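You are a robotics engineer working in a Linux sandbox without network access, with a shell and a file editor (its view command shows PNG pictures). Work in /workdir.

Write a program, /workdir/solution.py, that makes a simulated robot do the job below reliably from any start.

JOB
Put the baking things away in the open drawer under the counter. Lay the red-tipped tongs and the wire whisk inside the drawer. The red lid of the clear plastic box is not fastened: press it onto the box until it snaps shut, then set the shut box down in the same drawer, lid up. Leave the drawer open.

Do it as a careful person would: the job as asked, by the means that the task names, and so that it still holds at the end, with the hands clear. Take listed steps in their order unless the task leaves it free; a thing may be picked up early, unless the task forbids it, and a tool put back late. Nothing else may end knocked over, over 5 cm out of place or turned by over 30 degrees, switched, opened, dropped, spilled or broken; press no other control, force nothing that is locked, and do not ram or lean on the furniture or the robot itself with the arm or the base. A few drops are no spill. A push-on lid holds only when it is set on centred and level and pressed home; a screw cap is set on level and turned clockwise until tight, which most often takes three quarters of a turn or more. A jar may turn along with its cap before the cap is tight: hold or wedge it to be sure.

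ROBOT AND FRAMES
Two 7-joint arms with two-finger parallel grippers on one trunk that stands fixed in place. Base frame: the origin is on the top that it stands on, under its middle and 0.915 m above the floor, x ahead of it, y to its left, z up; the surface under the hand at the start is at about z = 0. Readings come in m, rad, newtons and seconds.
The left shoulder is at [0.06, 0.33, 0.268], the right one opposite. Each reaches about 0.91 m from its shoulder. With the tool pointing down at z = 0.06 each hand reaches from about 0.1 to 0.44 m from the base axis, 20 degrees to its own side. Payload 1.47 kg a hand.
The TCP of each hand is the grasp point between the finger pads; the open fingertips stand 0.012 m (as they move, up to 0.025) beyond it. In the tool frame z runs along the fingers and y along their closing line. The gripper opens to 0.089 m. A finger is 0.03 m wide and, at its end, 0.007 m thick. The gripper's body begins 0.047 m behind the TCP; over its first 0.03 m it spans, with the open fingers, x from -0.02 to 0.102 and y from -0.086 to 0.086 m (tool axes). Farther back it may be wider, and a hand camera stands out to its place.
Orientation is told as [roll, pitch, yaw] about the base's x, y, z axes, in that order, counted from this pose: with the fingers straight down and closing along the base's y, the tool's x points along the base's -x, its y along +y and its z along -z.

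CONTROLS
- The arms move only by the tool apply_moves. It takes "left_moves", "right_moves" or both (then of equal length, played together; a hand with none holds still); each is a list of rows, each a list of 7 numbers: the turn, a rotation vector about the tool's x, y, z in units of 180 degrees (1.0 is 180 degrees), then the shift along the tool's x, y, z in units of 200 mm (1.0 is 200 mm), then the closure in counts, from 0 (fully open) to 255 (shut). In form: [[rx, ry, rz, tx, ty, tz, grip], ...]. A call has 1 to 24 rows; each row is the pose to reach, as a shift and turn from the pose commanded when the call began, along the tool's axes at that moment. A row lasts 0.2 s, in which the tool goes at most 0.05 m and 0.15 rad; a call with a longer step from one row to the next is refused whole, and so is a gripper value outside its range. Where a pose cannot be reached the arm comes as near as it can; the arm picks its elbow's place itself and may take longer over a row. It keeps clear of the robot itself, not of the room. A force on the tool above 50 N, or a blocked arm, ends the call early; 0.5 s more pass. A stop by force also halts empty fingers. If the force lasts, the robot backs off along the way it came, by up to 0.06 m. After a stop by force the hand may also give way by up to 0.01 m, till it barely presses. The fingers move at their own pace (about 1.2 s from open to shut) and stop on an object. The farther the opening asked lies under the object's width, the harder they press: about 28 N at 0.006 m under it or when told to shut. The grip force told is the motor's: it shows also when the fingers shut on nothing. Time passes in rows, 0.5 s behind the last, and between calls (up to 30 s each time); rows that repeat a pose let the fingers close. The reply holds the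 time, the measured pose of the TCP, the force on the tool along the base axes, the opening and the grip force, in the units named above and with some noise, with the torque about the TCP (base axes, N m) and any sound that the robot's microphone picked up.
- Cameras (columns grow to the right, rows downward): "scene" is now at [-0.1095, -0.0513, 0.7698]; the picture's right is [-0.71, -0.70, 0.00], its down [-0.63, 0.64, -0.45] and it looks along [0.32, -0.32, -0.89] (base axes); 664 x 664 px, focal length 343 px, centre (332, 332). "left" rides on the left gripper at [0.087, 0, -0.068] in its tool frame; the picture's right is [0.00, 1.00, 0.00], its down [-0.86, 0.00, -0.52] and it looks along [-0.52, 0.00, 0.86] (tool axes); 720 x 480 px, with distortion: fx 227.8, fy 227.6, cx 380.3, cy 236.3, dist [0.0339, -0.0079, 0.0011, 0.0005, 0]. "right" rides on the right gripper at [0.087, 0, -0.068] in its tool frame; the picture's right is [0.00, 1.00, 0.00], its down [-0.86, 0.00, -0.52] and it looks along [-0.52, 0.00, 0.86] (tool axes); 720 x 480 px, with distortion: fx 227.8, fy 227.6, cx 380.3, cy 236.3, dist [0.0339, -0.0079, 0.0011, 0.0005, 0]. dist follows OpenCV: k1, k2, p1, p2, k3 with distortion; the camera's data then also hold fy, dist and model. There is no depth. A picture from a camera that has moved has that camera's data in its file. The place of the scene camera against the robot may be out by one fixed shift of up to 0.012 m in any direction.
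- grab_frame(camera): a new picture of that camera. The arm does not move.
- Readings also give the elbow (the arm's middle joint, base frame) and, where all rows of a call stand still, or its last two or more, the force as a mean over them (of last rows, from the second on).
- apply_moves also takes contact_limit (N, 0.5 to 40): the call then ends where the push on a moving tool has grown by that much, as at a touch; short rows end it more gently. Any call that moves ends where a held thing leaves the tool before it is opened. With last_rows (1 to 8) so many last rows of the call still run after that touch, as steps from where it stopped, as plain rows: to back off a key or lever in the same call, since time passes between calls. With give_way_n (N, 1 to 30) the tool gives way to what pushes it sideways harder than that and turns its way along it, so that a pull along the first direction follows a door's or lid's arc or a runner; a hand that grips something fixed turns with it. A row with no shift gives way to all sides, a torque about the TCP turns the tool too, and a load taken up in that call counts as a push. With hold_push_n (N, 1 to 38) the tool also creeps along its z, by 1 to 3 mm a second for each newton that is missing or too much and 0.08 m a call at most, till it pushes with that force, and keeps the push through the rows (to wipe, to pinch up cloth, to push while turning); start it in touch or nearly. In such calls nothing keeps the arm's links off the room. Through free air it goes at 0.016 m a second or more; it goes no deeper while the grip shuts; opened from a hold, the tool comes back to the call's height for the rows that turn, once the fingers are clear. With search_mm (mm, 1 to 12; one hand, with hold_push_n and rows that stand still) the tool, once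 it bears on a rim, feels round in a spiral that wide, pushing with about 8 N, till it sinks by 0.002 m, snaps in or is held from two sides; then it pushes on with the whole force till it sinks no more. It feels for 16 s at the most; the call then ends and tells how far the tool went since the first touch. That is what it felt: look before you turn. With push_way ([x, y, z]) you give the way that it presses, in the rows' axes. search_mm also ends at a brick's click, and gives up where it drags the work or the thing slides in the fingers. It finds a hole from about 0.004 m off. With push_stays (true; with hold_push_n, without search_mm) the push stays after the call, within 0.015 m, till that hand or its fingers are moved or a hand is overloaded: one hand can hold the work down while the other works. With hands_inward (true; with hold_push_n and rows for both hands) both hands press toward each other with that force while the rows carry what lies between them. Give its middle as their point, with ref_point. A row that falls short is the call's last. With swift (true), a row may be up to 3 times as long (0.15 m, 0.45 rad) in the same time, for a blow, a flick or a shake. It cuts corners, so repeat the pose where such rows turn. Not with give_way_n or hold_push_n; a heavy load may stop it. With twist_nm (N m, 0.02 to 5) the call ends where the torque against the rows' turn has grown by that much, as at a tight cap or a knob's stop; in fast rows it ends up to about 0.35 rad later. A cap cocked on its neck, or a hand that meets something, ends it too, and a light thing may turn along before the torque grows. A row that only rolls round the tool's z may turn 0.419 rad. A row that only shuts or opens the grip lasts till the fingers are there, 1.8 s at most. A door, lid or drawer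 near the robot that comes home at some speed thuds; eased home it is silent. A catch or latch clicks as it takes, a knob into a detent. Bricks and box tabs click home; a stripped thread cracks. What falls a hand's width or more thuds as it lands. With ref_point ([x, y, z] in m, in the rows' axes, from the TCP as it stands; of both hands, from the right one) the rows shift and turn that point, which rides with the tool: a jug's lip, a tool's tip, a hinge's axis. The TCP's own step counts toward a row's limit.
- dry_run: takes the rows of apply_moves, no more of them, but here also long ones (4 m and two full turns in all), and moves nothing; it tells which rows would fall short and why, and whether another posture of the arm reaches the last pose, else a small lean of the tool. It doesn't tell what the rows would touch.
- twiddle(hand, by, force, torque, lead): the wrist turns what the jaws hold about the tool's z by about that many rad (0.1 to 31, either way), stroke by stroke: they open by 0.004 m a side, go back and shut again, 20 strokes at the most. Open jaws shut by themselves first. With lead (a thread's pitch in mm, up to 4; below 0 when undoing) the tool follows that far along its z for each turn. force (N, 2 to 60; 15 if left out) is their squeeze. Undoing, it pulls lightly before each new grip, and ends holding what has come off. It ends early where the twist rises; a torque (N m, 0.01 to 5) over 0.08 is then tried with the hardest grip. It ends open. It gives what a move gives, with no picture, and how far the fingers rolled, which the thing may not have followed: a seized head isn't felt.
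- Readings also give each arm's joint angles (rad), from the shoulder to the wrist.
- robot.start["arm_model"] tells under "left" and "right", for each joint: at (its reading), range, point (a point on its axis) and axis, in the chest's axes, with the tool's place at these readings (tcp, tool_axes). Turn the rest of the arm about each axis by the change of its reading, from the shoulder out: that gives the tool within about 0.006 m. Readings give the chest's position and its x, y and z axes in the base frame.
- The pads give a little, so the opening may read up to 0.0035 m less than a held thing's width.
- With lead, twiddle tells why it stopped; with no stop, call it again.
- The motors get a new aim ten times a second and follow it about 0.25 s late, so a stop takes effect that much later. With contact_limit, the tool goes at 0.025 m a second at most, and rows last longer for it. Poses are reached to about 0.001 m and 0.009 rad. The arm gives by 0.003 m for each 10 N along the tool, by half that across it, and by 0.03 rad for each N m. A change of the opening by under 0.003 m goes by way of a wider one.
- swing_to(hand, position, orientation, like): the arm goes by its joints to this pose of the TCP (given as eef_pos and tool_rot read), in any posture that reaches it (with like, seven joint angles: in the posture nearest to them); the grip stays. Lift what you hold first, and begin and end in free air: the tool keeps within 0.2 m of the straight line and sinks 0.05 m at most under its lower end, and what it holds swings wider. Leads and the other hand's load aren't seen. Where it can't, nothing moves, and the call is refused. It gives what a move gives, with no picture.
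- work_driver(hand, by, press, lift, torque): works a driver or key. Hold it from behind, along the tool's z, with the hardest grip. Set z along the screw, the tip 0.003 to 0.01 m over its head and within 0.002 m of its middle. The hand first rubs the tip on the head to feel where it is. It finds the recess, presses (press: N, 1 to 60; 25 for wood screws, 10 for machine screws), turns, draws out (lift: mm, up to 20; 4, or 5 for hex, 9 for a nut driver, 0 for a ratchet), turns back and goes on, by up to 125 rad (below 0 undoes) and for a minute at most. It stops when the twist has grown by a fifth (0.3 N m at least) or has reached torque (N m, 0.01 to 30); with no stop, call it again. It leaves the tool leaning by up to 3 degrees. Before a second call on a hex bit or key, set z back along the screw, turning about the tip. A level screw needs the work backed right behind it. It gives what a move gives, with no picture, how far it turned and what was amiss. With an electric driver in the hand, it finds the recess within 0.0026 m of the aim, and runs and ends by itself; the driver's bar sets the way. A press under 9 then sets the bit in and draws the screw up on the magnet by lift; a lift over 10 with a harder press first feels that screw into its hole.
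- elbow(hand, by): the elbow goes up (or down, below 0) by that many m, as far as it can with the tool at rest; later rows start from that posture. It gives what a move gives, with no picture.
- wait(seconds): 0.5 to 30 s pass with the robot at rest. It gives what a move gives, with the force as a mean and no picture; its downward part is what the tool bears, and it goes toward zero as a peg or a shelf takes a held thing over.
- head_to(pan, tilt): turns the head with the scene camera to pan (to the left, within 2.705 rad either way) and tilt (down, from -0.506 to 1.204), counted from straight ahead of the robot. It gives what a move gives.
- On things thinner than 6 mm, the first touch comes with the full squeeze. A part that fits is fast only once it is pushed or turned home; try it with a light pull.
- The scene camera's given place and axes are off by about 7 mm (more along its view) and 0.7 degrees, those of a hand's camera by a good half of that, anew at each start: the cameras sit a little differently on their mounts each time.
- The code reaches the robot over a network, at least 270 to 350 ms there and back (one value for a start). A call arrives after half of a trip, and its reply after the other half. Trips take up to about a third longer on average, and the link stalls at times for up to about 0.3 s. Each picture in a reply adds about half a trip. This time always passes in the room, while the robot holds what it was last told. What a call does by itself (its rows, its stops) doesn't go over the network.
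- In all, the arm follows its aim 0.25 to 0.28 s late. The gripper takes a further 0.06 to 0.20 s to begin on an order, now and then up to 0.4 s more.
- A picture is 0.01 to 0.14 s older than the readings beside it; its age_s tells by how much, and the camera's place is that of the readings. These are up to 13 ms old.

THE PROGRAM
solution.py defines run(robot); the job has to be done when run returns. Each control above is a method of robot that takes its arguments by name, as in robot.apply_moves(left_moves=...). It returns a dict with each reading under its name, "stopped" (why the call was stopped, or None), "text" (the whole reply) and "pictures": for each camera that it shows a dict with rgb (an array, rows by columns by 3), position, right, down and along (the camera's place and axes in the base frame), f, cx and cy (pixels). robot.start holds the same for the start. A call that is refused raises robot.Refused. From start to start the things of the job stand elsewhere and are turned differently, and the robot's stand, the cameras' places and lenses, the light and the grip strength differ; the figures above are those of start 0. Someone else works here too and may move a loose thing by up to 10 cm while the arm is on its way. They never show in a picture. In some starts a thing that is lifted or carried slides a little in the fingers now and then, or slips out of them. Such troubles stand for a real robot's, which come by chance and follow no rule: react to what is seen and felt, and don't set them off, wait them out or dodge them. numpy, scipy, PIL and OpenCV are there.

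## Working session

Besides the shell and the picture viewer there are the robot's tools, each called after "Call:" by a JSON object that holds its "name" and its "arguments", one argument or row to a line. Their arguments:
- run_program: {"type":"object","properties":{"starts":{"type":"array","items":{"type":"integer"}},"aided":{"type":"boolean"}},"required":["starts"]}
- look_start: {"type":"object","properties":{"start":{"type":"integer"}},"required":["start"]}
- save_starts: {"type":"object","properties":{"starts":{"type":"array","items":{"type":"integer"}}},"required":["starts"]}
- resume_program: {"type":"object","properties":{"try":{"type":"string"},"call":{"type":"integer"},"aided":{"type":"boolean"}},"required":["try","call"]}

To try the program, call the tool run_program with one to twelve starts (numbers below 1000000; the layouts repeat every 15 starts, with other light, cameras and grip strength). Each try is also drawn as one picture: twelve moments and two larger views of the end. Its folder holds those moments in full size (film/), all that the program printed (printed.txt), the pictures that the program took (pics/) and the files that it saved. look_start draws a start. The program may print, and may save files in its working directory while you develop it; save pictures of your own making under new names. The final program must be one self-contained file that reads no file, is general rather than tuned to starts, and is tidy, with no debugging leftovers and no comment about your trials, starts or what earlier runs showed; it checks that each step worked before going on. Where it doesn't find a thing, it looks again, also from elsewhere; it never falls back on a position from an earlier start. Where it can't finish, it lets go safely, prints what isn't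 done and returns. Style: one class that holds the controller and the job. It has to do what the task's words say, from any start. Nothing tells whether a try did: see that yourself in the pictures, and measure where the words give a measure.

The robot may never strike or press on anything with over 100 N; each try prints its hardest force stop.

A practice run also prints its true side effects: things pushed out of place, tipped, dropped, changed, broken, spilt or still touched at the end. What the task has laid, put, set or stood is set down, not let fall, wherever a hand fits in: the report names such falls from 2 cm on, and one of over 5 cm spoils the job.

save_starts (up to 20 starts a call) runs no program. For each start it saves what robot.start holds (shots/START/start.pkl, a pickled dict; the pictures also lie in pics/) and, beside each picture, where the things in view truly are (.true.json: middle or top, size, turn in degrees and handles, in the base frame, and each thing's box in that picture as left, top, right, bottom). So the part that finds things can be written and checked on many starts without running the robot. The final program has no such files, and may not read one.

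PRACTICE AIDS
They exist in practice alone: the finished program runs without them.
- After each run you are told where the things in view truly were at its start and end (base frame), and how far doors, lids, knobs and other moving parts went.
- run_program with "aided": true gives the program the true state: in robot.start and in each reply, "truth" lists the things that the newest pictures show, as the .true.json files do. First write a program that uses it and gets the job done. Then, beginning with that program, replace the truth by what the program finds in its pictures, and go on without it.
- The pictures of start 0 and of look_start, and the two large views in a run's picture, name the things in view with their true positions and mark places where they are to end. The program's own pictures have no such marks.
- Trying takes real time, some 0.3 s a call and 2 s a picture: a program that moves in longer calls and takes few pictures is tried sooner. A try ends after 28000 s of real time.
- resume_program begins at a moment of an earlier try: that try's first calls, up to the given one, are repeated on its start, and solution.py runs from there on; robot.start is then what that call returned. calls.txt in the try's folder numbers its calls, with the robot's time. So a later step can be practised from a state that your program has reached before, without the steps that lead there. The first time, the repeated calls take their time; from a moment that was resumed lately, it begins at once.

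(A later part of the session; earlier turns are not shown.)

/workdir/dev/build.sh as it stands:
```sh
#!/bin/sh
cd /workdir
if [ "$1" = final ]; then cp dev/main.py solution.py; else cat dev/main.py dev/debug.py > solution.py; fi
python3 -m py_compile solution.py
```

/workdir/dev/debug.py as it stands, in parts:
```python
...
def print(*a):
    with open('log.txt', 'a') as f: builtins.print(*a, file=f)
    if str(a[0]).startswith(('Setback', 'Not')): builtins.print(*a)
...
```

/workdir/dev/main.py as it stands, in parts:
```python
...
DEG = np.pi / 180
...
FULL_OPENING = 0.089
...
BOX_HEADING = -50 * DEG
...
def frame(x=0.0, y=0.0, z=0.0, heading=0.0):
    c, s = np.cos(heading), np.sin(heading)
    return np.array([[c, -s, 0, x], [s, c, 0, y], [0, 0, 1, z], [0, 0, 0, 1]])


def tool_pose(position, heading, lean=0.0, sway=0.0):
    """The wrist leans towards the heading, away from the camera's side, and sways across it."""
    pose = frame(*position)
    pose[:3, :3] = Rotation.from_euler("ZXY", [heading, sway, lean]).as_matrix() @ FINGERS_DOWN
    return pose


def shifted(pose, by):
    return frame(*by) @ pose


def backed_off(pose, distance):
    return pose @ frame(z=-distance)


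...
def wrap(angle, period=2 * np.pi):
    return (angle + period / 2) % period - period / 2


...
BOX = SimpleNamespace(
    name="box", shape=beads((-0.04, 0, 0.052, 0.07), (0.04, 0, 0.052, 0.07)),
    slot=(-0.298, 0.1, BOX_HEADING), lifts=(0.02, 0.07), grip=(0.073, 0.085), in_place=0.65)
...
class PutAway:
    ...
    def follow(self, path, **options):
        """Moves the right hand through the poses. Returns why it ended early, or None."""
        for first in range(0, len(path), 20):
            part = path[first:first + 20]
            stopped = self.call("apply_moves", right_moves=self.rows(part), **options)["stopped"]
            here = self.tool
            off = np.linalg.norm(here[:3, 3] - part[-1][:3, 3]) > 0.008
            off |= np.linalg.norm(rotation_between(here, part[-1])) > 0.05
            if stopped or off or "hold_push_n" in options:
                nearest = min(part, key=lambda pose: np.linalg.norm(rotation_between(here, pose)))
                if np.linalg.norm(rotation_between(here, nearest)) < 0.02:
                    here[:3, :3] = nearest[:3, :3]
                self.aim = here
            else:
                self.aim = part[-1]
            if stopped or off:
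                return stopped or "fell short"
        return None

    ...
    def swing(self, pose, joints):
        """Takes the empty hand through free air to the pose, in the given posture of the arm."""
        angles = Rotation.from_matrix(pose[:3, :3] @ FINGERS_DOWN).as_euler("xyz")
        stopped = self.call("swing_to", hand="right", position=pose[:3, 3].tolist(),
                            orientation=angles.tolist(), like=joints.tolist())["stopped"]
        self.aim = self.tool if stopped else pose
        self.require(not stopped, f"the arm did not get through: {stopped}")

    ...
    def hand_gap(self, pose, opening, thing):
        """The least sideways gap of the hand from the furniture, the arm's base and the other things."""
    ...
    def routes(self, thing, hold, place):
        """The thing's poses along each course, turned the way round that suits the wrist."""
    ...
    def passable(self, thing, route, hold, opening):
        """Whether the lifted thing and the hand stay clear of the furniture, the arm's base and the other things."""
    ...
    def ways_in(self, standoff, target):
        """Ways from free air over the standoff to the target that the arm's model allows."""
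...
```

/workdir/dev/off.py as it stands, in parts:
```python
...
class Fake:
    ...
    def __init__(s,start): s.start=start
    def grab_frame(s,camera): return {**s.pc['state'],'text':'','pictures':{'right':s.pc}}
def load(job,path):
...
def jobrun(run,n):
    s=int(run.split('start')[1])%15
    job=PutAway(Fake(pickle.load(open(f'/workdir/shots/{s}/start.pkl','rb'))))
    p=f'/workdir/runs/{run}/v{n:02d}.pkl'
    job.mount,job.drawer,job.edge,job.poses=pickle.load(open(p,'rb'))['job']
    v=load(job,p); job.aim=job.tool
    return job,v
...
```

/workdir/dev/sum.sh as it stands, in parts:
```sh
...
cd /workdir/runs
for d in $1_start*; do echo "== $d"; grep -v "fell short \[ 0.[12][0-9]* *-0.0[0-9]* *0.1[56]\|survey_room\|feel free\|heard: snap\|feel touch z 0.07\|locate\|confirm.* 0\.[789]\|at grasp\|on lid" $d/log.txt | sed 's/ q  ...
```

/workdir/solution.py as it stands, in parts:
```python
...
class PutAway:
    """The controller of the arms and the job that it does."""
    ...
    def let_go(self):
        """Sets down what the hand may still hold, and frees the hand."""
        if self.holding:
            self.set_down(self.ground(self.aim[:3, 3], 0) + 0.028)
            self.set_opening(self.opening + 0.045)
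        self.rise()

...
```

Call:
{"name": "run_program", "arguments": {
  "starts": [20417,20418,20419,31205,31206,31207,48013,48014,48015,77231,77232,77233],
  "aided": false
}}

```text
start 20417: the program ran to its end; ended at 200 s after 94 calls; force stops 0; side effects: none; picture: runs/019_start20417/film.png
truly, at the start (base frame, m): tongs middle [-0.033, -0.556, 0.015], turned -14.0 degrees; narrow cupboard drawer inside top [0.462, -0.46, -0.156], turned 90.0 degrees; whisk middle [0.095, -0.663, 0.027], turned 180.0 degrees; food box middle [0.22, -0.02, 0.03], turned 90.0 degrees; lid middle [0.22, -0.02, 0.061], turned 90.0 degrees
truly, at the end (base frame, m): tongs middle [0.473, -0.59, -0.141], turned -180.0 degrees; narrow cupboard drawer inside top [0.462, -0.46, -0.156], turned 90.0 degrees; whisk middle [0.611, -0.424, -0.13], turned 102.0 degrees; lid middle [0.411, -0.362, -0.097], turned 131.0 degrees; narrow cupboard drawer middle [0.527, -0.46, -0.137], slid to 0.475 (shut 0.0, open 0.475)
truly, parts that move: blender power key slides from 0 (shut) to 2 (open) mm: -0 at the start, -0 to -0 on the way, -0 at the end; blender pulse key slides from 0 (shut) to 2 (open) mm: -0 at the start, -0 to -0 on the way, -0 at the end; browning dial turns from 0 (shut) to 240 (open) degrees: 100 at the start, 100 to 100 on the way, 100 at the end; toaster lever slides from 0 (shut) to 58 (open) mm: -0 at the start, -0 to -0 on the way, -0 at the end; narrow cupboard drawer slides from 0 (shut) to 475 (open) mm: 475 at the start, 475 to 475 on the way, 475 at the end; narrow cupboard door turns from 0 (shut) to 108 (open) degrees: 0 at the start, 0 to 0 on the way, 0 at the end; left wide cupboard door turns from 0 (shut) to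 108 (open) degrees: 0 at the start, 0 to 0 on the way, 0 at the end

start 20418: the program ran to its end; ended at 250 s after 118 calls; force stops 0; side effects: none; picture: runs/019_start20418/film.png
truly, at the start (base frame, m): tongs middle [0.091, -0.503, 0.015], turned -170.0 degrees; narrow cupboard drawer inside top [0.462, -0.46, -0.156], turned 90.0 degrees; whisk middle [0.113, -0.848, 0.027], turned -119.0 degrees; food box middle [0.22, -0.02, 0.03], turned 90.0 degrees; black slotted spoon middle [-0.1, -0.805, 0.015], turned -90.0 degrees; lid middle [0.22, -0.02, 0.061], turned 90.0 degrees; blender power key middle [-0.231, -0.7, 0.096], slid to -0.0 (shut 0.0, open 0.002); blender pulse key middle [-0.231, -0.64, 0.096], slid to -0.0 (shut 0.0, open 0.002); blender jar middle [-0.331, -0.645, 0.257], turned 90.0 degrees; browning dial middle [-0.228, -0.862, 0.049], turned to 100.0 degrees (shut 0.0, open 240.0); open bag of shredded cheese middle [-0.185, -0.988, 0.095], turned 88.0 degrees
truly, at the end (base frame, m): tongs middle [0.475, -0.589, -0.141], turned -179.0 degrees; narrow cupboard drawer inside top [0.462, -0.46, -0.156], turned 90.0 degrees; whisk middle [0.616, -0.425, -0.13], turned 102.0 degrees; lid middle [0.401, -0.372, -0.097], turned 130.0 degrees; narrow cupboard drawer middle [0.528, -0.46, -0.137], slid to 0.475 (shut 0.0, open 0.475)
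truly, parts that move: blender power key slides from 0 (shut) to 2 (open) mm: -0 at the start, -0 to -0 on the way, -0 at the end; blender pulse key slides from 0 (shut) to 2 (open) mm: -0 at the start, -0 to -0 on the way, -0 at the end; browning dial turns from 0 (shut) to 240 (open) degrees: 100 at the start, 100 to 100 on the way, 100 at the end; narrow cupboard drawer slides from 0 (shut) to 475 (open) mm: 475 at the start, 475 to 475 on the way, 475 at the end; narrow cupboard door turns from 0 (shut) to 108 (open) degrees: 0 at the start, 0 to 0 on the way, 0 at the end; top drawer slides from 0 (shut) to 475 (open) mm: 0 at the start, 0 to 0 on the way, 0 at the end; left wide cupboard door turns from 0 (shut) to 108 (open) degrees: 0 at the start, 0 to 0 on the way, 0 at the end
Setback while trying to lay the tongs in the drawer: the tongs did not stay in place.

start 20419: the program ran to its end; ended at 232 s after 109 calls; force stops 0; side effects: none; picture: runs/019_start20419/film.png
truly, at the start (base frame, m): tongs middle [-0.049, -0.502, 0.015], turned 157.0 degrees; narrow cupboard drawer inside top [0.412, -0.46, -0.156], turned 90.0 degrees; whisk middle [0.119, -0.773, 0.027], turned -9.0 degrees; food box middle [0.17, -0.02, 0.03], turned 90.0 degrees; lid middle [0.17, -0.02, 0.061], turned 90.0 degrees
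truly, at the end (base frame, m): tongs middle [0.416, -0.575, -0.141], turned -180.0 degrees; narrow cupboard drawer inside top [0.412, -0.46, -0.156], turned 90.0 degrees; whisk middle [0.562, -0.422, -0.13], turned 101.0 degrees; lid middle [0.36, -0.359, -0.097], turned 130.0 degrees; narrow cupboard drawer middle [0.478, -0.46, -0.137], slid to 0.475 (shut 0.0, open 0.475)
truly, parts that move: blender pulse key slides from 0 (shut) to 2 (open) mm: -0 at the start, -0 to -0 on the way, -0 at the end; blender power key slides from 0 (shut) to 2 (open) mm: -0 at the start, -0 to -0 on the way, -0 at the end; browning dial turns from 0 (shut) to 240 (open) degrees: 100 at the start, 100 to 100 on the way, 100 at the end; narrow cupboard drawer slides from 0 (shut) to 475 (open) mm: 475 at the start, 475 to 475 on the way, 475 at the end; narrow cupboard door turns from 0 (shut) to 108 (open) degrees: 0 at the start, 0 to 0 on the way, 0 at the end; top drawer slides from 0 (shut) to 475 (open) mm: 0 at the start, 0 to 0 on the way, 0 at the end; left wide cupboard door turns from 0 (shut) to 108 (open) degrees: 0 at the start, 0 to 0 on the way, 0 at the end
Setback while trying to lay the tongs in the drawer: the tongs did not stay in place.

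start 31205: the program ran to its end; ended at 204 s after 95 calls; force stops 0; side effects: none; picture: runs/019_start31205/film.png
truly, at the start (base frame, m): tongs middle [0.178, -0.443, 0.015], turned -166.0 degrees; narrow cupboard drawer inside top [0.462, -0.46, -0.156], turned 90.0 degrees; whisk middle [0.215, -0.855, 0.027], turned -55.0 degrees; food box middle [0.22, -0.02, 0.03], turned 90.0 degrees; black slotted spoon middle [-0.1, -0.805, 0.015], turned -90.0 degrees; lid middle [0.22, -0.02, 0.061], turned 90.0 degrees; blender power key middle [-0.231, -0.7, 0.096], slid to -0.0 (shut 0.0, open 0.002); blender pulse key middle [-0.231, -0.64, 0.096], slid to -0.0 (shut 0.0, open 0.002); blender jar middle [-0.331, -0.645, 0.257], turned 90.0 degrees; browning dial middle [-0.228, -0.862, 0.049], turned to 100.0 degrees (shut 0.0, open 240.0); open bag of shredded cheese middle [-0.185, -0.988, 0.095], turned 88.0 degrees
truly, at the end (base frame, m): tongs middle [0.469, -0.587, -0.141], turned 179.0 degrees; narrow cupboard drawer inside top [0.462, -0.46, -0.156], turned 90.0 degrees; whisk middle [0.612, -0.42, -0.13], turned 101.0 degrees; food box middle [0.413, -0.359, -0.126], turned 130.0 degrees; lid middle [0.413, -0.359, -0.097], turned 130.0 degrees; narrow cupboard drawer middle [0.528, -0.46, -0.137], slid to 0.475 (shut 0.0, open 0.475)
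truly, parts that move: blender power key slides from 0 (shut) to 2 (open) mm: -0 at the start, -0 to -0 on the way, -0 at the end; blender pulse key slides from 0 (shut) to 2 (open) mm: -0 at the start, -0 to -0 on the way, -0 at the end; browning dial turns from 0 (shut) to 240 (open) degrees: 100 at the start, 100 to 100 on the way, 100 at the end; narrow cupboard drawer slides from 0 (shut) to 475 (open) mm: 475 at the start, 475 to 475 on the way, 475 at the end; narrow cupboard door turns from 0 (shut) to 108 (open) degrees: 0 at the start, 0 to 0 on the way, 0 at the end; top drawer slides from 0 (shut) to 475 (open) mm: 0 at the start, 0 to 0 on the way, 0 at the end; left wide cupboard door turns from 0 (shut) to 108 (open) degrees: 0 at the start, 0 to 0 on the way, 0 at the end

start 31206: the program ran to its end; ended at 205 s after 95 calls; force stops 0; side effects: none; picture: runs/019_start31206/film.png
truly, at the start (base frame, m): tongs middle [0.032, -0.535, 0.015], turned 37.0 degrees; narrow cupboard drawer inside top [0.412, -0.46, -0.156], turned 90.0 degrees; whisk middle [0.118, -0.861, 0.027], turned 162.0 degrees; food box middle [0.17, -0.02, 0.03], turned 90.0 degrees; lid middle [0.17, -0.02, 0.061], turned 90.0 degrees; black slotted spoon middle [-0.15, -0.805, 0.015], turned -90.0 degrees; blender power key middle [-0.281, -0.7, 0.096], slid to -0.0 (shut 0.0, open 0.002); blender pulse key middle [-0.281, -0.64, 0.096], slid to -0.0 (shut 0.0, open 0.002)
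truly, at the end (base frame, m): tongs middle [0.42, -0.585, -0.141], turned 180.0 degrees; narrow cupboard drawer inside top [0.412, -0.46, -0.156], turned 90.0 degrees; whisk middle [0.562, -0.426, -0.13], turned 102.0 degrees; lid middle [0.36, -0.356, -0.097], turned 129.0 degrees; narrow cupboard drawer middle [0.477, -0.46, -0.137], slid to 0.475 (shut 0.0, open 0.475)
truly, parts that move: blender power key slides from 0 (shut) to 2 (open) mm: -0 at the start, -0 to -0 on the way, -0 at the end; blender pulse key slides from 0 (shut) to 2 (open) mm: -0 at the start, -0 to -0 on the way, -0 at the end; browning dial turns from 0 (shut) to 240 (open) degrees: 100 at the start, 100 to 100 on the way, 100 at the end; narrow cupboard drawer slides from 0 (shut) to 475 (open) mm: 475 at the start, 475 to 475 on the way, 475 at the end; narrow cupboard door turns from 0 (shut) to 108 (open) degrees: 0 at the start, 0 to 0 on the way, 0 at the end; top drawer slides from 0 (shut) to 475 (open) mm: 0 at the start, 0 to 0 on the way, 0 at the end; left wide cupboard door turns from 0 (shut) to 108 (open) degrees: 0 at the start, 0 to 0 on the way, 0 at the end

start 31207: the program ran to its end; ended at 203 s after 95 calls; force stops 0; side effects: none; picture: runs/019_start31207/film.png
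truly, at the start (base frame, m): tongs middle [0.001, -0.481, 0.015], turned -169.0 degrees; narrow cupboard drawer inside top [0.462, -0.46, -0.156], turned 90.0 degrees; whisk middle [0.114, -0.696, 0.027], turned 75.0 degrees; food box middle [0.22, -0.02, 0.03], turned 90.0 degrees; lid middle [0.22, -0.02, 0.061], turned 90.0 degrees; black slotted spoon middle [-0.1, -0.805, 0.015], turned -90.0 degrees
truly, at the end (base frame, m): tongs middle [0.467, -0.576, -0.141], turned -180.0 degrees; narrow cupboard drawer inside top [0.462, -0.46, -0.156], turned 90.0 degrees; whisk middle [0.615, -0.432, -0.13], turned 102.0 degrees; lid middle [0.413, -0.361, -0.096], turned 130.0 degrees; narrow cupboard drawer middle [0.528, -0.46, -0.137], slid to 0.475 (shut 0.0, open 0.475)
truly, parts that move: blender power key slides from 0 (shut) to 2 (open) mm: -0 at the start, -0 to -0 on the way, -0 at the end; blender pulse key slides from 0 (shut) to 2 (open) mm: -0 at the start, -0 to -0 on the way, -0 at the end; browning dial turns from 0 (shut) to 240 (open) degrees: 100 at the start, 100 to 100 on the way, 100 at the end; narrow cupboard drawer slides from 0 (shut) to 475 (open) mm: 475 at the start, 475 to 475 on the way, 475 at the end; narrow cupboard door turns from 0 (shut) to 108 (open) degrees: 0 at the start, 0 to 0 on the way, 0 at the end; left wide cupboard door turns from 0 (shut) to 108 (open) degrees: 0 at the start, 0 to 0 on the way, 0 at the end

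start 48013: the program ran to its end; ended at 239 s after 116 calls; force stops 0; side effects: none; picture: runs/019_start48013/film.png
truly, at the start (base frame, m): tongs middle [0.088, -0.469, 0.015], turned 23.0 degrees; narrow cupboard drawer inside top [0.462, -0.46, -0.156], turned 90.0 degrees; whisk middle [0.095, -0.663, 0.027], turned -180.0 degrees; food box middle [0.22, -0.02, 0.03], turned 90.0 degrees; lid middle [0.22, -0.02, 0.061], turned 90.0 degrees; black slotted spoon middle [-0.1, -0.805, 0.015], turned -90.0 degrees; blender power key middle [-0.231, -0.7, 0.096], slid to -0.0 (shut 0.0, open 0.002); blender pulse key middle [-0.231, -0.64, 0.096], slid to -0.0 (shut 0.0, open 0.002); blender jar middle [-0.331, -0.645, 0.257], turned 90.0 degrees; browning dial middle [-0.228, -0.862, 0.049], turned to 100.0 degrees (shut 0.0, open 240.0); open bag of shredded cheese middle [-0.185, -0.988, 0.095], turned 88.0 degrees
truly, at the end (base frame, m): tongs middle [0.469, -0.589, -0.141], turned 180.0 degrees; narrow cupboard drawer inside top [0.462, -0.46, -0.156], turned 90.0 degrees; whisk middle [0.608, -0.424, -0.135], turned 98.0 degrees; lid middle [0.411, -0.361, -0.097], turned 130.0 degrees; narrow cupboard drawer middle [0.528, -0.46, -0.137], slid to 0.475 (shut 0.0, open 0.475)
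truly, parts that move: blender power key slides from 0 (shut) to 2 (open) mm: -0 at the start, -0 to -0 on the way, -0 at the end; blender pulse key slides from 0 (shut) to 2 (open) mm: -0 at the start, -0 to -0 on the way, -0 at the end; browning dial turns from 0 (shut) to 240 (open) degrees: 100 at the start, 100 to 100 on the way, 100 at the end; narrow cupboard drawer slides from 0 (shut) to 475 (open) mm: 475 at the start, 475 to 475 on the way, 475 at the end; narrow cupboard door turns from 0 (shut) to 108 (open) degrees: 0 at the start, 0 to 0 on the way, 0 at the end; left wide cupboard door turns from 0 (shut) to 108 (open) degrees: 0 at the start, 0 to 0 on the way, 0 at the end
Setback while trying to lay the tongs in the drawer: the tongs did not stay in place.

start 48014: the program ran to its end; ended at 903 s after 555 calls; force stops 0; side effects: none; picture: runs/019_start48014/film.png
truly, at the start (base frame, m): tongs middle [-0.031, -0.468, 0.015], turned -1.0 degrees; narrow cupboard drawer inside top [0.462, -0.46, -0.156], turned 90.0 degrees; whisk middle [0.184, -0.449, 0.027], turned -86.0 degrees; food box middle [0.22, -0.02, 0.03], turned 90.0 degrees; lid middle [0.22, -0.02, 0.061], turned 90.0 degrees
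truly, at the end (base frame, m): tongs middle [0.473, -0.594, -0.141], turned -179.0 degrees; narrow cupboard drawer inside top [0.462, -0.46, -0.156], turned 90.0 degrees; whisk middle [0.613, -0.426, -0.13], turned 102.0 degrees; lid middle [0.217, -0.075, 0.059], turned 130.0 degrees; cereal bowl middle [-0.195, -0.025, 0.034], turned 90.0 degrees
truly, parts that move: blender power key slides from 0 (shut) to 2 (open) mm: -0 at the start, -0 to -0 on the way, -0 at the end; blender pulse key slides from 0 (shut) to 2 (open) mm: -0 at the start, -0 to -0 on the way, -0 at the end; browning dial turns from 0 (shut) to 240 (open) degrees: 100 at the start, 100 to 100 on the way, 100 at the end; toaster lever slides from 0 (shut) to 58 (open) mm: -0 at the start, -0 to -0 on the way, -0 at the end; narrow cupboard drawer slides from 0 (shut) to 475 (open) mm: 475 at the start, 475 to 475 on the way, 475 at the end; narrow cupboard door turns from 0 (shut) to 108 (open) degrees: 0 at the start, 0 to 0 on the way, 0 at the end
Setback while trying to set the box in the drawer: there is no way to take the box.
Setback while trying to set the box in the drawer: there is no way to take the box.
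Setback while trying to set the box in the drawer: there is no way to take the box.
Setback while trying to set the box in the drawer: there is no way to take the box.
Setback while trying to set the box in the drawer: there is no way to take the box.
Setback while trying to set the box in the drawer: there is no way to take the box.
Setback while trying to set the box in the drawer: there is no way to take the box.
Setback while trying to set the box in the drawer: there is no way to take the box.
Setback while trying to set the box in the drawer: there is no way to take the box.
Setback while trying to set the box in the drawer: there is no way to take the box.
Not done: set the box in the drawer.

start 48015: the program ran to its end; ended at 267 s after 125 calls; force stops 0; side effects: none; picture: runs/019_start48015/film.png
truly, at the start (base frame, m): tongs middle [0.16, -0.687, 0.015], turned -167.0 degrees; narrow cupboard drawer inside top [0.462, -0.46, -0.156], turned 90.0 degrees; whisk middle [-0.007, -0.492, 0.027], turned -155.0 degrees; food box middle [0.22, -0.02, 0.03], turned 90.0 degrees; black slotted spoon middle [-0.1, -0.805, 0.015], turned -90.0 degrees; lid middle [0.22, -0.02, 0.061], turned 90.0 degrees; blender power key middle [-0.231, -0.7, 0.096], slid to -0.0 (shut 0.0, open 0.002); blender pulse key middle [-0.231, -0.64, 0.096], slid to -0.0 (shut 0.0, open 0.002); browning dial middle [-0.228, -0.862, 0.049], turned to 100.0 degrees (shut 0.0, open 240.0); open bag of shredded cheese middle [-0.185, -0.988, 0.095], turned 88.0 degrees; blender jar middle [-0.331, -0.645, 0.257], turned 90.0 degrees; blender base middle [-0.297, -0.67, 0.082], turned 90.0 degrees; teal cutting mat middle [-0.297, -0.645, 0.001],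 turned 90.0 degrees
truly, at the end (base frame, m): tongs middle [0.469, -0.585, -0.141], turned -180.0 degrees; narrow cupboard drawer inside top [0.462, -0.46, -0.156], turned 90.0 degrees; whisk middle [0.615, -0.418, -0.13], turned 101.0 degrees; lid middle [0.412, -0.356, -0.096], turned 130.0 degrees; narrow cupboard drawer middle [0.528, -0.46, -0.137], slid to 0.475 (shut 0.0, open 0.475)
truly, parts that move: blender power key slides from 0 (shut) to 2 (open) mm: -0 at the start, -0 to -0 on the way, -0 at the end; blender pulse key slides from 0 (shut) to 2 (open) mm: -0 at the start, -0 to -0 on the way, -0 at the end; browning dial turns from 0 (shut) to 240 (open) degrees: 100 at the start, 100 to 100 on the way, 100 at the end; narrow cupboard drawer slides from 0 (shut) to 475 (open) mm: 475 at the start, 475 to 475 on the way, 475 at the end; second drawer slides from 0 (shut) to 475 (open) mm: 0 at the start, 0 to 0 on the way, 0 at the end; narrow cupboard door turns from 0 (shut) to 108 (open) degrees: 0 at the start, 0 to 0 on the way, 0 at the end; left wide cupboard door turns from 0 (shut) to 108 (open) degrees: 0 at the start, 0 to 0 on the way, 0 at the end
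Setback while trying to lay the whisk in the drawer: the whisk slipped out of the fingers.
Setback while trying to lay the whisk in the drawer: the whisk did not stay in place.

start 77231: the program ran to its end; ended at 256 s after 125 calls; force stops 0; side effects: none; picture: runs/019_start77231/film.png
truly, at the start (base frame, m): tongs middle [0.025, -0.507, 0.015], turned -172.0 degrees; narrow cupboard drawer inside top [0.462, -0.46, -0.156], turned 90.0 degrees; whisk middle [0.095, -0.663, 0.027], turned -180.0 degrees; food box middle [0.22, -0.02, 0.03], turned 90.0 degrees; lid middle [0.22, -0.02, 0.061], turned 90.0 degrees; black slotted spoon middle [-0.1, -0.805, 0.015], turned -90.0 degrees; blender power key middle [-0.231, -0.7, 0.096], slid to -0.0 (shut 0.0, open 0.002); blender pulse key middle [-0.231, -0.64, 0.096], slid to -0.0 (shut 0.0, open 0.002); blender jar middle [-0.331, -0.645, 0.257], turned 90.0 degrees; browning dial middle [-0.228, -0.862, 0.049], turned to 100.0 degrees (shut 0.0, open 240.0); open bag of shredded cheese middle [-0.185, -0.988, 0.095], turned 88.0 degrees
truly, at the end (base frame, m): tongs middle [0.471, -0.559, -0.141], turned 180.0 degrees; narrow cupboard drawer inside top [0.462, -0.46, -0.156], turned 90.0 degrees; whisk middle [0.621, -0.421, -0.137], turned 106.0 degrees; lid middle [0.413, -0.359, -0.096], turned 130.0 degrees; narrow cupboard drawer middle [0.528, -0.46, -0.137], slid to 0.475 (shut 0.0, open 0.475)
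truly, parts that move: blender power key slides from 0 (shut) to 2 (open) mm: -0 at the start, -0 to -0 on the way, -0 at the end; blender pulse key slides from 0 (shut) to 2 (open) mm: -0 at the start, -0 to -0 on the way, -0 at the end; browning dial turns from 0 (shut) to 240 (open) degrees: 100 at the start, 100 to 100 on the way, 100 at the end; narrow cupboard drawer slides from 0 (shut) to 475 (open) mm: 475 at the start, 475 to 475 on the way, 475 at the end; narrow cupboard door turns from 0 (shut) to 108 (open) degrees: 0 at the start, 0 to 0 on the way, 0 at the end; top drawer slides from 0 (shut) to 475 (open) mm: 0 at the start, 0 to 0 on the way, 0 at the end; left wide cupboard door turns from 0 (shut) to 108 (open) degrees: 0 at the start, 0 to 0 on the way, 0 at the end
Setback while trying to lay the tongs in the drawer: the tongs slipped out of the fingers.

start 77232: the program ran to its end; ended at 251 s after 122 calls; force stops 0; side effects: none; picture: runs/019_start77232/film.png
truly, at the start (base frame, m): tongs middle [0.083, -0.504, 0.015], turned -179.0 degrees; narrow cupboard drawer inside top [0.462, -0.46, -0.156], turned 90.0 degrees; whisk middle [0.14, -0.801, 0.027], turned 113.0 degrees; food box middle [0.22, -0.02, 0.03], turned 90.0 degrees; black slotted spoon middle [-0.1, -0.805, 0.015], turned -90.0 degrees; lid middle [0.22, -0.02, 0.061], turned 90.0 degrees; blender power key middle [-0.231, -0.7, 0.096], slid to -0.0 (shut 0.0, open 0.002); blender pulse key middle [-0.231, -0.64, 0.096], slid to -0.0 (shut 0.0, open 0.002); browning dial middle [-0.228, -0.862, 0.049], turned to 100.0 degrees (shut 0.0, open 240.0); blender jar middle [-0.331, -0.645, 0.257], turned 90.0 degrees; open bag of shredded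 cheese middle [-0.185, -0.988, 0.095], turned 88.0 degrees; blender base middle [-0.297, -0.67, 0.082], turned 90.0 degrees
truly, at the end (base frame, m): tongs middle [0.465, -0.589, -0.141], turned 178.0 degrees; narrow cupboard drawer inside top [0.462, -0.46, -0.156], turned 90.0 degrees; whisk middle [0.62, -0.45, -0.13], turned 101.0 degrees; lid middle [0.412, -0.357, -0.097], turned 130.0 degrees; narrow cupboard drawer middle [0.528, -0.46, -0.137], slid to 0.475 (shut 0.0, open 0.475)
truly, parts that move: blender power key slides from 0 (shut) to 2 (open) mm: -0 at the start, -0 to -0 on the way, -0 at the end; blender pulse key slides from 0 (shut) to 2 (open) mm: -0 at the start, -0 to -0 on the way, -0 at the end; browning dial turns from 0 (shut) to 240 (open) degrees: 100 at the start, 100 to 100 on the way, 100 at the end; narrow cupboard drawer slides from 0 (shut) to 475 (open) mm: 475 at the start, 475 to 475 on the way, 475 at the end; narrow cupboard door turns from 0 (shut) to 108 (open) degrees: 0 at the start, 0 to 0 on the way, 0 at the end; top drawer slides from 0 (shut) to 475 (open) mm: 0 at the start, 0 to 0 on the way, 0 at the end; second drawer slides from 0 (shut) to 475 (open) mm: 0 at the start, 0 to 0 on the way, 0 at the end; left wide cupboard door turns from 0 (shut) to 108 (open) degrees: 0 at the start, 0 to 0 on the way, 0 at the end
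Setback while trying to lay the whisk in the drawer: the whisk did not stay in place.
Setback while trying to lay the whisk in the drawer: the fingers did not get the whisk as meant.

start 77233: the program ran to its end; ended at 220 s after 104 calls; force stops 0; side effects: none; picture: runs/019_start77233/film.png
truly, at the start (base frame, m): tongs middle [0.088, -0.469, 0.015], turned 23.0 degrees; narrow cupboard drawer inside top [0.462, -0.46, -0.156], turned 90.0 degrees; whisk middle [0.095, -0.663, 0.027], turned -180.0 degrees; food box middle [0.22, -0.02, 0.03], turned 90.0 degrees; lid middle [0.22, -0.02, 0.061], turned 90.0 degrees; black slotted spoon middle [-0.1, -0.805, 0.015], turned -90.0 degrees; blender power key middle [-0.231, -0.7, 0.096], slid to -0.0 (shut 0.0, open 0.002); blender pulse key middle [-0.231, -0.64, 0.096], slid to -0.0 (shut 0.0, open 0.002); blender jar middle [-0.331, -0.645, 0.257], turned 90.0 degrees; browning dial middle [-0.228, -0.862, 0.049], turned to 100.0 degrees (shut 0.0, open 240.0); open bag of shredded cheese middle [-0.185, -0.988, 0.095], turned 88.0 degrees
truly, at the end (base frame, m): tongs middle [0.467, -0.588, -0.141], turned -180.0 degrees; narrow cupboard drawer inside top [0.462, -0.46, -0.156], turned 90.0 degrees; whisk middle [0.612, -0.425, -0.13], turned 102.0 degrees; lid middle [0.411, -0.357, -0.096], turned 130.0 degrees; narrow cupboard drawer middle [0.528, -0.46, -0.137], slid to 0.475 (shut 0.0, open 0.475)
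truly, parts that move: blender power key slides from 0 (shut) to 2 (open) mm: -0 at the start, -0 to -0 on the way, -0 at the end; blender pulse key slides from 0 (shut) to 2 (open) mm: -0 at the start, -0 to -0 on the way, -0 at the end; browning dial turns from 0 (shut) to 240 (open) degrees: 100 at the start, 100 to 100 on the way, 100 at the end; narrow cupboard drawer slides from 0 (shut) to 475 (open) mm: 475 at the start, 475 to 475 on the way, 475 at the end; narrow cupboard door turns from 0 (shut) to 108 (open) degrees: 0 at the start, 0 to 0 on the way, 0 at the end; left wide cupboard door turns from 0 (shut) to 108 (open) degrees: 0 at the start, 0 to 0 on the way, 0 at the end
```

View /workdir/runs/019_start48014/film.png

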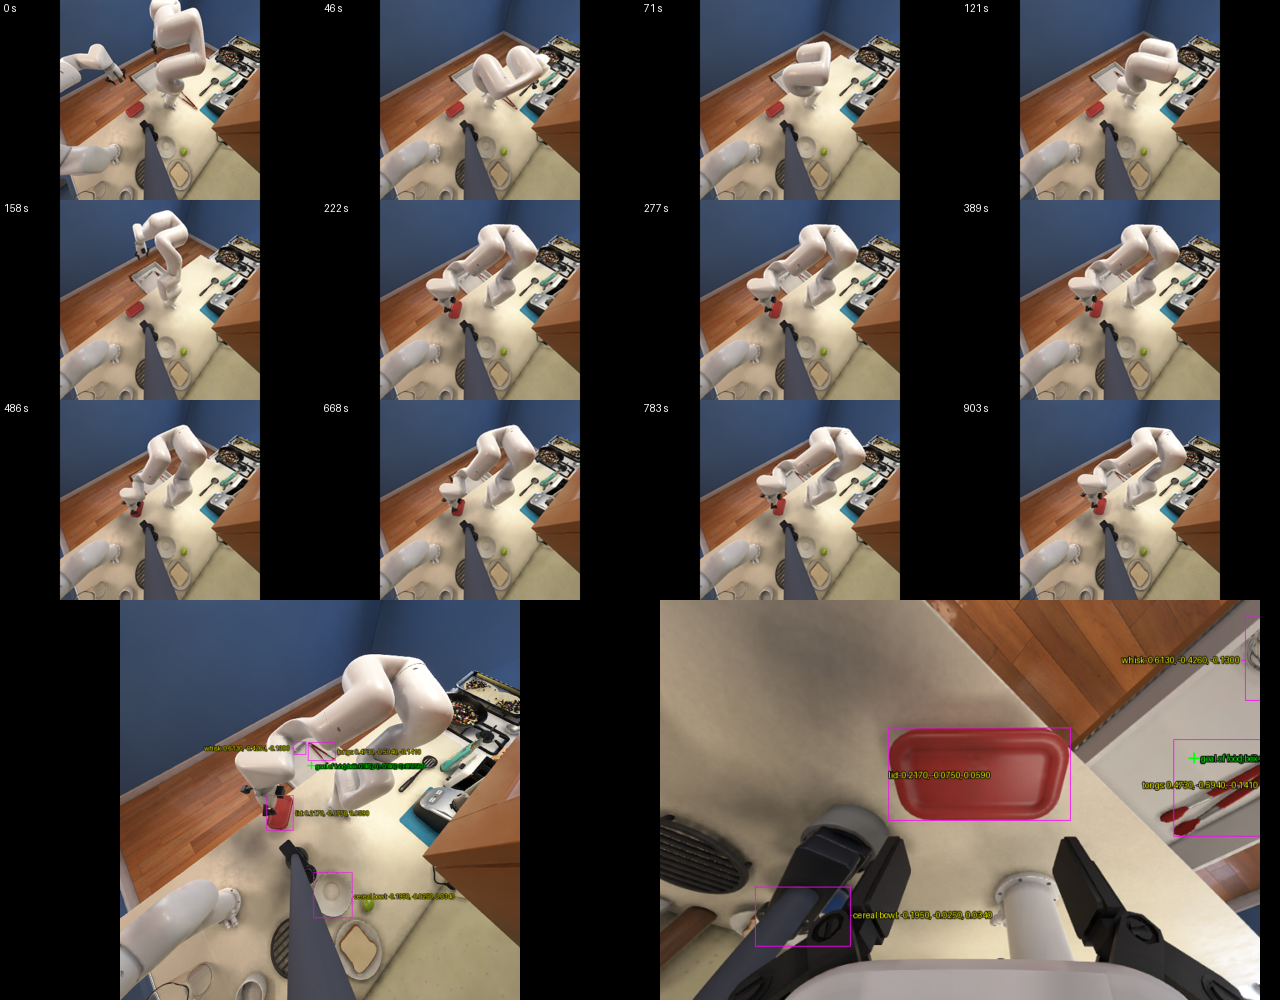

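```bash
cd /workdir/runs/019_start48014; awk '{printf "%s:%s:%s ", $1,$2,$4}' calls.txt | cut -c1-2600 | sed 's/apply_moves/m/g; s/grab_frame/PIC/g; s/swing_to/sw/g; s/dry_run/dry/g'; echo; ls pics | head -50 | tr '\n' ' '; cat /workdir/dev/off.py | head -40; cat /workdir/dev/see.py
```

```text
1:2.5:sw 2:5.2:sw 3:5.6:PIC 4:10.9:sw 5:11.3:PIC 6:13.8:sw 7:14.1:PIC 8:16.9:sw 9:17.2:PIC 10:30.2:sw 11:30.6:PIC 12:40.4:sw 13:40.8:dry 14:41.1:dry 15:42.7:sw 16:43.2:dry 17:43.5:dry 18:45.5:sw 19:45.9:dry 20:46.2:dry 21:51.2:sw 22:51.5:dry 23:51.9:dry 24:53.9:m 25:55.6:m 26:56.0:PIC 27:57.6:m 28:61.7:m 29:62.0:PIC 30:65.6:m 31:70.7:m 32:75.5:m 33:80.6:m 34:82.5:m 35:85.2:m 36:87.5:m 37:89.4:m 38:92.1:m 39:94.0:m 40:97.3:sw 41:97.8:PIC 42:105.3:sw 43:105.7:PIC 44:114.6:sw 45:115.0:dry 46:115.3:dry 47:117.4:m 48:119.3:m 49:119.6:PIC 50:121.5:m 51:125.5:m 52:125.9:PIC 53:128.8:m 54:133.7:m 55:138.5:m 56:141.7:m 57:144.6:m 58:146.6:m 59:148.5:m 60:151.2:m 61:153.3:m 62:158.1:sw 63:158.5:PIC 64:162.9:sw 65:163.3:PIC 66:165.9:sw 67:166.2:dry 68:167.3:m 69:167.7:PIC 70:169.6:m 71:172.0:m 72:172.4:PIC 73:175.5:m 74:176.9:m 75:178.2:m 76:180.5:sw 77:180.9:PIC 78:183.4:sw 79:183.8:dry 80:184.9:m 81:185.3:PIC 82:187.1:m 83:189.7:m 84:190.0:PIC 85:191.9:m 86:194.8:m 87:196.3:m 88:197.8:sw 89:198.1:PIC 90:203.3:sw 91:203.7:dry 92:204.8:m 93:205.1:PIC 94:207.1:m 95:209.6:m 96:209.9:PIC 97:211.8:m 98:213.5:m 99:214.9:m 100:216.4:sw 101:216.8:PIC 102:221.8:sw 103:222.1:dry 104:223.2:m 105:223.6:PIC 106:225.5:m 107:228.1:m 108:228.5:PIC 109:230.4:m 110:232.1:m 111:233.5:m 112:235.0:sw 113:235.4:PIC 114:240.3:sw 115:240.7:dry 116:241.8:m 117:242.2:PIC 118:244.1:m 119:246.6:m 120:246.9:PIC 121:248.8:m 122:250.5:m 123:252.0:m 124:253.5:sw 125:253.8:PIC 126:258.7:sw 127:259.1:dry 128:260.2:m 129:260.5:PIC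 130:262.4:m 131:264.9:m 132:265.3:PIC 133:267.2:apply_move

000_left.json 000_left.png 000_right.json 000_right.png 000_scene.json 000_scene.png 004_right.json 004_right.png 007_right.json 007_right.png 009_right.json 009_right.png 012_right.json 012_right.png 015_right.json 015_right.png 033_right.json 033_right.png 037_right.json 037_right.png 054_right.json 054_right.png 057_right.json 057_right.png 064_right.json 064_right.png 068_right.json 068_right.png 083_right.json 083_right.png 085_right.json 085_right.png 090_right.json 090_right.png 093_right.json 093_right.png 099_right.json 099_right.png 103_right.json 103_right.png 107_right.json 107_right.png 113_right.json 113_right.png 117_right.json 117_right.png 121_right.json 121_right.png 126_right.json 126_right.png import pickle, time, sys, types
exec(open('/workdir/dev/main.py').read())
np.set_printoptions(precision=4,suppress=True,linewidth=170)
class Fake:
    Refused=Exception
    def __init__(s,start): s.start=start
    def grab_frame(s,camera): return {**s.pc['state'],'text':'','pictures':{'right':s.pc}}
def load(job,path):
    job.robot.pc=pickle.load(open(path,'rb')); v=job.picture(); v.truth={t['name']:t for t in job.robot.pc['state'].get('truth',[])}; return v
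def err(pose,t,thing):
    if pose is None: return 'None'
    a=t['yaw']*DEG; c=np.array(t['centre'][:2])
    d=frame(0,0,0,-a)[:2,:2]@(pose[:2]-c)
    if thing is TONGS: d[1]+=0.015
    return f"({d[0]*1000:.1f},{d[1]*1000:.1f},{wrap(pose[3]-a,np.pi if thing is BOX else 2*np.pi)/DEG:.1f},z{pose[2]:.2f})"
def job006(s):
    job=PutAway(Fake(pickle.load(open(f'/workdir/shots/{s}/start.pkl','rb'))))
    job.mount,job.drawer,job.edge,T=pickle.load(open('/workdir/dev/prep.pkl','rb'))[s]
    return job,T,lambda n: load(job,f'/workdir/runs/006_start{s}/{n}.pkl')
def crop(job,v,pose,img=None,level=0.015,cell=0.001,L=0.16,W=0.055):
    s,w=np.meshgrid(np.arange(-L,L,cell),np.arange(-W,W,cell))
    P=transform(frame(*pose),np.stack([s,w,0*s+level],-1))
    return cv2.remap(v.rgb if img is None else img,job.project(v,P).astype(np.float32),None,cv2.INTER_LINEAR)
def tpose(t,thing=None):
    p=np.array([*t['centre'][:2],0 if t['centre'][2]>-0.03 else FLOOR_Z,t['yaw']*DEG])
    if thing is TONGS: p[:2]=transform(frame(*p),[0,-0.015,0])[:2]
    return p
def save(rows,name='/tmp/m.png'):
    cv2.imwrite(name,np.vstack([np.hstack(r) for r in rows])[...,::-1].clip(0,255).astype(np.uint8))
def jobrun(run,n):
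    s=int(run.split('start')[1])%15
    job=PutAway(Fake(pickle.load(open(f'/workdir/shots/{s}/start.pkl','rb'))))
    p=f'/workdir/runs/{run}/v{n:02d}.pkl'
    job.mount,job.drawer,job.edge,job.poses=pickle.load(open(p,'rb'))['job']
    v=load(job,p); job.aim=job.tool
    return job,v
def show(job,v,name=None,k=0.9):
    im=(v.rgb*(0.55+0.45*v.clear[...,None])).clip(0,255).astype(np.uint8).copy()
    for th in THINGS:
        if th.name in job.poses:
exec(open('/workdir/dev/off.py').read())
# see.py scale cols run:n ...
k,cols=float(sys.argv[1]),int(sys.argv[2]); ims=[]
for a in sys.argv[3:]:
    run,ns=a.split(':')
    for n in ns.split(','):
        job,v=jobrun(run,int(n)); ims.append(show(job,v,f'{run} v{n}',k))
while len(ims)%cols: ims.append(0*ims[0])
save([ims[i:i+cols] for i in range(0,len(ims),cols)])
```

```bash
cd /workdir && cp solution.py dev/final_v1.py && dev/build.sh && cat >> solution.py <<'E'
_att = PutAway.attempt
def _one(self, task, step):
    if 'box' in task:
        try: step()
        except RuntimeError as e: print('Setback', e); self.let_go()
        return True
    return _att(self, task, step)
PutAway.attempt = _one
E
```

```text
(no output)
```

Call:
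{"name": "run_program", "arguments": {
  "starts": [48014],
  "aided": true
}}

```text
start 48014: the program ran to its end; ended at 365 s after 179 calls; force stops 0; side effects: none; picture: runs/020_start48014/film.png
truly, at the start (base frame, m): tongs middle [-0.031, -0.468, 0.015], turned -1.0 degrees; narrow cupboard drawer inside top [0.462, -0.46, -0.156], turned 90.0 degrees; whisk middle [0.184, -0.449, 0.027], turned -86.0 degrees; food box middle [0.22, -0.02, 0.03], turned 90.0 degrees; lid middle [0.22, -0.02, 0.061], turned 90.0 degrees
truly, at the end (base frame, m): tongs middle [0.472, -0.592, -0.141], turned 180.0 degrees; narrow cupboard drawer inside top [0.462, -0.46, -0.156], turned 90.0 degrees; whisk middle [0.613, -0.428, -0.13], turned 102.0 degrees; lid middle [0.217, -0.024, 0.059], turned 130.0 degrees; cereal bowl middle [-0.195, -0.025, 0.034], turned 90.0 degrees
truly, parts that move: blender power key slides from 0 (shut) to 2 (open) mm: -0 at the start, -0 to -0 on the way, -0 at the end; blender pulse key slides from 0 (shut) to 2 (open) mm: -0 at the start, -0 to -0 on the way, -0 at the end; browning dial turns from 0 (shut) to 240 (open) degrees: 100 at the start, 100 to 100 on the way, 100 at the end; toaster lever slides from 0 (shut) to 58 (open) mm: -0 at the start, -0 to -0 on the way, -0 at the end; narrow cupboard drawer slides from 0 (shut) to 475 (open) mm: 475 at the start, 475 to 475 on the way, 475 at the end; narrow cupboard door turns from 0 (shut) to 108 (open) degrees: 0 at the start, 0 to 0 on the way, 0 at the end
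Setback while trying to lay the whisk in the drawer: the whisk did not stay in place.
Setback while trying to lay the whisk in the drawer: the whisk slipped out of the fingers.
Setback while trying to lay the whisk in the drawer: the whisk slipped out of the fingers.
Setback there is no way to take the box
```

```bash
cd /workdir; sed 's/ q \[.*//; s/; the commanded pose[^[]*/ /' runs/020_start48014/log.txt | grep -v "confirm\|feel\|fell short" | cut -c1-170; ls runs/020_start48014/v*.pkl | tail -1
```

```text
[18s] survey_room drawer [ 0.7101 -0.4614] edge -0.407 tongs(-0.032,-0.481,0.00,-1)0.96 whisk(0.183,-0.443,0.00,276)0.86 box(0.218,-0.021,0.00,90)0.79 cpu 7
[30s] locate v5 tongs (-0.030,-0.483,0.00,-1) 0.98 err(1,0,0)
[39s] plan tongs #0 hold [-0.029  0.     0.031] side 180 lean 15 sway 0 lift 0.075 shares [-0.0, 1.0] turn -179 to (0.471,-0.577,-0.12,-180)
[55s] take width 0.0130
[86s] locate v8 tongs (0.471,-0.577,-0.16,-180) 0.85 err(1,0,0) cpu 5
[94s] locate v9 whisk (0.179,-0.449,0.00,273) 0.91 err(-1,-5,-1)
[102s] plan whisk #0 hold [-0.045  0.     0.032] side -0 lean 30 sway 0 lift 0.040 shares [-0.0, 1.0] turn -171 to (0.615,-0.427,-0.12,102)
Setback while trying to lay the whisk in the drawer: the whisk did not stay in place.
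[125s] locate v12 whisk (0.145,-0.509,0.00,273) 0.91 err(-4,-3,1) cpu 10
[134s] plan whisk #0 hold [-0.045  0.     0.032] side -0 lean 30 sway 0 lift 0.040 shares [-0.0, 1.0] turn -171 to (0.615,-0.427,-0.12,102)
[148s] take width 0.0203
   ! apply_moves stopped in row 12 (right hand): the held thing left the tool [] [ 0.2927 -0.4675  0.0721]
Setback while trying to lay the whisk in the drawer: the whisk slipped out of the fingers.
[170s] locate v16 whisk (0.197,-0.565,0.00,274) 0.91 err(1,-1,0) cpu 9
[176s] reachable NO legs 2
[178s] reachable NO legs 2
[180s] reachable NO legs 2
[182s] reachable NO legs 2
[184s] reachable NO legs 2
[186s] reachable NO legs 2
[191s] plan whisk #2 hold [-0.051  0.     0.031] side -0 lean 15 sway 0 lift 0.040 shares [-0.0, 1.0] turn -172 to (0.615,-0.427,-0.12,102)
[205s] take width 0.0202
   ! apply_moves stopped in row 8 (right hand): the held thing left the tool [] [ 0.2627 -0.4866  0.0705]
Setback while trying to lay the whisk in the drawer: the whisk slipped out of the fingers.
[226s] locate v20 whisk (0.195,-0.559,0.00,274) 0.90 err(-0,-3,0) cpu 9
[234s] plan whisk #0 hold [-0.051  0.     0.031] side -0 lean 15 sway 0 lift 0.040 shares [-0.0, 1.0] turn -172 to (0.615,-0.427,-0.12,102)
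[248s] take width 0.0205
[274s] locate v23 whisk (0.613,-0.423,-0.16,103) 0.87 err(5,-1,1)
[279s] locate v24 box (0.218,-0.022,0.00,89) 0.82 err(-2,2,-1)
   ! apply_moves stopped in row 4 (right hand): the force on the tool changed by as much as was asked ['heard: snap'] [ 0.2194 -0.0196  0.0769]
[295s] locate v27 box (0.220,-0.022,0.00,90) 0.82 err(-3,1,-0)
[313s] locate v30 box (0.215,-0.023,0.00,128) 0.87 err(-2,1,0)
[313s] plan box None of 1
[331s] locate v33 box (0.218,-0.023,0.00,130) 0.87 err(-2,1,-0)
[331s] plan box None of 1
[348s] locate v36 box (0.217,-0.025,0.00,130) 0.85 err(-1,1,-0)
[348s] plan box None of 1
Setback there is no way to take the box
runs/020_start48014/v38.pkl
```

```bash
cd /workdir; cat > /tmp/q.py <<'E'
exec(open('/workdir/dev/off.py').read())
job,v=jobrun('020_start48014',31)
print(job.poses, job.drawer[:2,3], np.arctan2(job.drawer[1,0],job.drawer[0,0])/DEG, job.edge)
pose=job.poses['box']; pose[3]=BOX_HEADING+wrap(pose[3]-BOX_HEADING,np.pi)
hold=tool_pose((0.053,0,0.0245),0,70*DEG)
standoff=lambda g: shifted(g,-0.07*g[:3,2]*[1,1,0])
grasp=frame(*pose)@hold
ways=list(job.ways_in(standoff(grasp),grasp)); print('ways',len(ways))
places=job.places(BOX); print(len(places))
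for p in places[:14]:
    print(p*[1,1,1,1/DEG],[round(job.hand_gap(backed_off(frame(*p)@hold,b),FULL_OPENING,BOX),4) for b in (0,0.06)])
roomy=[p for p in places if all(job.hand_gap(backed_off(frame(*p)@hold,b),FULL_OPENING,BOX)>0.007 for b in (0,0.06))]
print('roomy',len(roomy))
for p in roomy[:12]:
    print(p*[1,1,1,1/DEG],[int(job.passable(BOX,r,hold,FULL_OPENING)) for r in job.routes(BOX,hold,p)])
E
python3 /tmp/q.py
```

```text
{'tongs': array([ 0.4706, -0.5814, -0.156 , -3.1372]), 'whisk': array([ 0.6129, -0.4228, -0.156 ,  1.8021]), 'box': array([ 0.2146, -0.0226,  0.    , -0.9067])} [ 0.7101 -0.4614] 0.25 -0.4069999999999997
ways 3
600
[  0.4116  -0.3627  -0.156  -49.75  ] [np.float64(0.0219), np.float64(0.0179)]
[  0.4117  -0.3752  -0.156  -49.75  ] [np.float64(0.0174), np.float64(0.0108)]
[  0.4241  -0.3626  -0.156  -49.75  ] [np.float64(0.0219), np.float64(0.0152)]
[   0.4116   -0.3627   -0.156  -229.75  ] [-0.005, -0.005]
[  0.4242  -0.3751  -0.156  -49.75  ] [np.float64(0.0192), np.float64(0.0126)]
[  0.4117  -0.3877  -0.156  -49.75  ] [np.float64(0.0158), np.float64(0.0094)]
[  0.4366  -0.3626  -0.156  -49.75  ] [np.float64(0.0117), np.float64(0.0063)]
[  0.4242  -0.3876  -0.156  -49.75  ] [np.float64(0.0158), np.float64(0.0094)]
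[  0.4367  -0.3751  -0.156  -49.75  ] [np.float64(0.0175), np.float64(0.0103)]
[   0.4117   -0.3752   -0.156  -229.75  ] [-0.005, -0.005]
[   0.4241   -0.3626   -0.156  -229.75  ] [-0.005, -0.005]
[   0.4242   -0.3751   -0.156  -229.75  ] [-0.005, -0.005]
[  0.4367  -0.3876  -0.156  -49.75  ] [np.float64(0.0158), np.float64(0.0094)]
[  0.4118  -0.4002  -0.156  -49.75  ] [np.float64(0.0099), np.float64(0.0082)]
roomy 18
[  0.4116  -0.3627  -0.156  -49.75  ] [1, 1, 1, 1, 1, 1, 1, 1, 1, 1, 1, 1, 1, 1, 1, 1]
[  0.4117  -0.3752  -0.156  -49.75  ] [1, 1, 1, 1, 1, 1, 1, 1, 1, 1, 1, 1, 1, 1, 1, 1]
[  0.4241  -0.3626  -0.156  -49.75  ] [1, 1, 1, 1, 1, 1, 1, 1, 1, 1, 1, 1, 1, 1, 1, 1]
[  0.4242  -0.3751  -0.156  -49.75  ] [1, 1, 1, 1, 1, 1, 1, 1, 1, 1, 1, 1, 1, 1, 1, 1]
[  0.4117  -0.3877  -0.156  -49.75  ] [1, 1, 1, 1, 1, 1, 1, 1, 1, 1, 1, 1, 1, 1, 1, 1]
[  0.4242  -0.3876  -0.156  -49.75  ] [1, 1, 1, 1, 1, 1, 1, 1, 1, 1, 1, 1, 1, 1, 1, 1]
[  0.4367  -0.3751  -0.156  -49.75  ] [1, 1, 1, 1, 1, 1, 1, 1, 1, 1, 1, 1, 1, 1, 1, 1]
[  0.4367  -0.3876  -0.156  -49.75  ] [1, 1, 1, 1, 1, 1, 1, 1, 1, 1, 1, 1, 1, 1, 1, 1]
[  0.4118  -0.4002  -0.156  -49.75  ] [1, 1, 1, 1, 1, 1, 1, 1, 1, 1, 1, 1, 1, 1, 1, 1]
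[  0.4243  -0.4001  -0.156  -49.75  ] [1, 1, 1, 1, 1, 1, 1, 1, 1, 1, 1, 1, 1, 1, 1, 1]
[  0.4368  -0.4001  -0.156  -49.75  ] [1, 1, 1, 1, 1, 1, 1, 1, 1, 1, 1, 1, 1, 1, 1, 1]
[  0.4492  -0.3875  -0.156  -49.75  ] [1, 1, 1, 1, 1, 1, 1, 1, 1, 1, 1, 1, 1, 1, 1, 1]
```

Call:
{"name": "save_starts", "arguments": {
  "starts": [48014]
}}

```text
shots/48014: start.pkl, pics/000_scene.true.json, pics/000_right.true.json, pics/000_left.true.json
```

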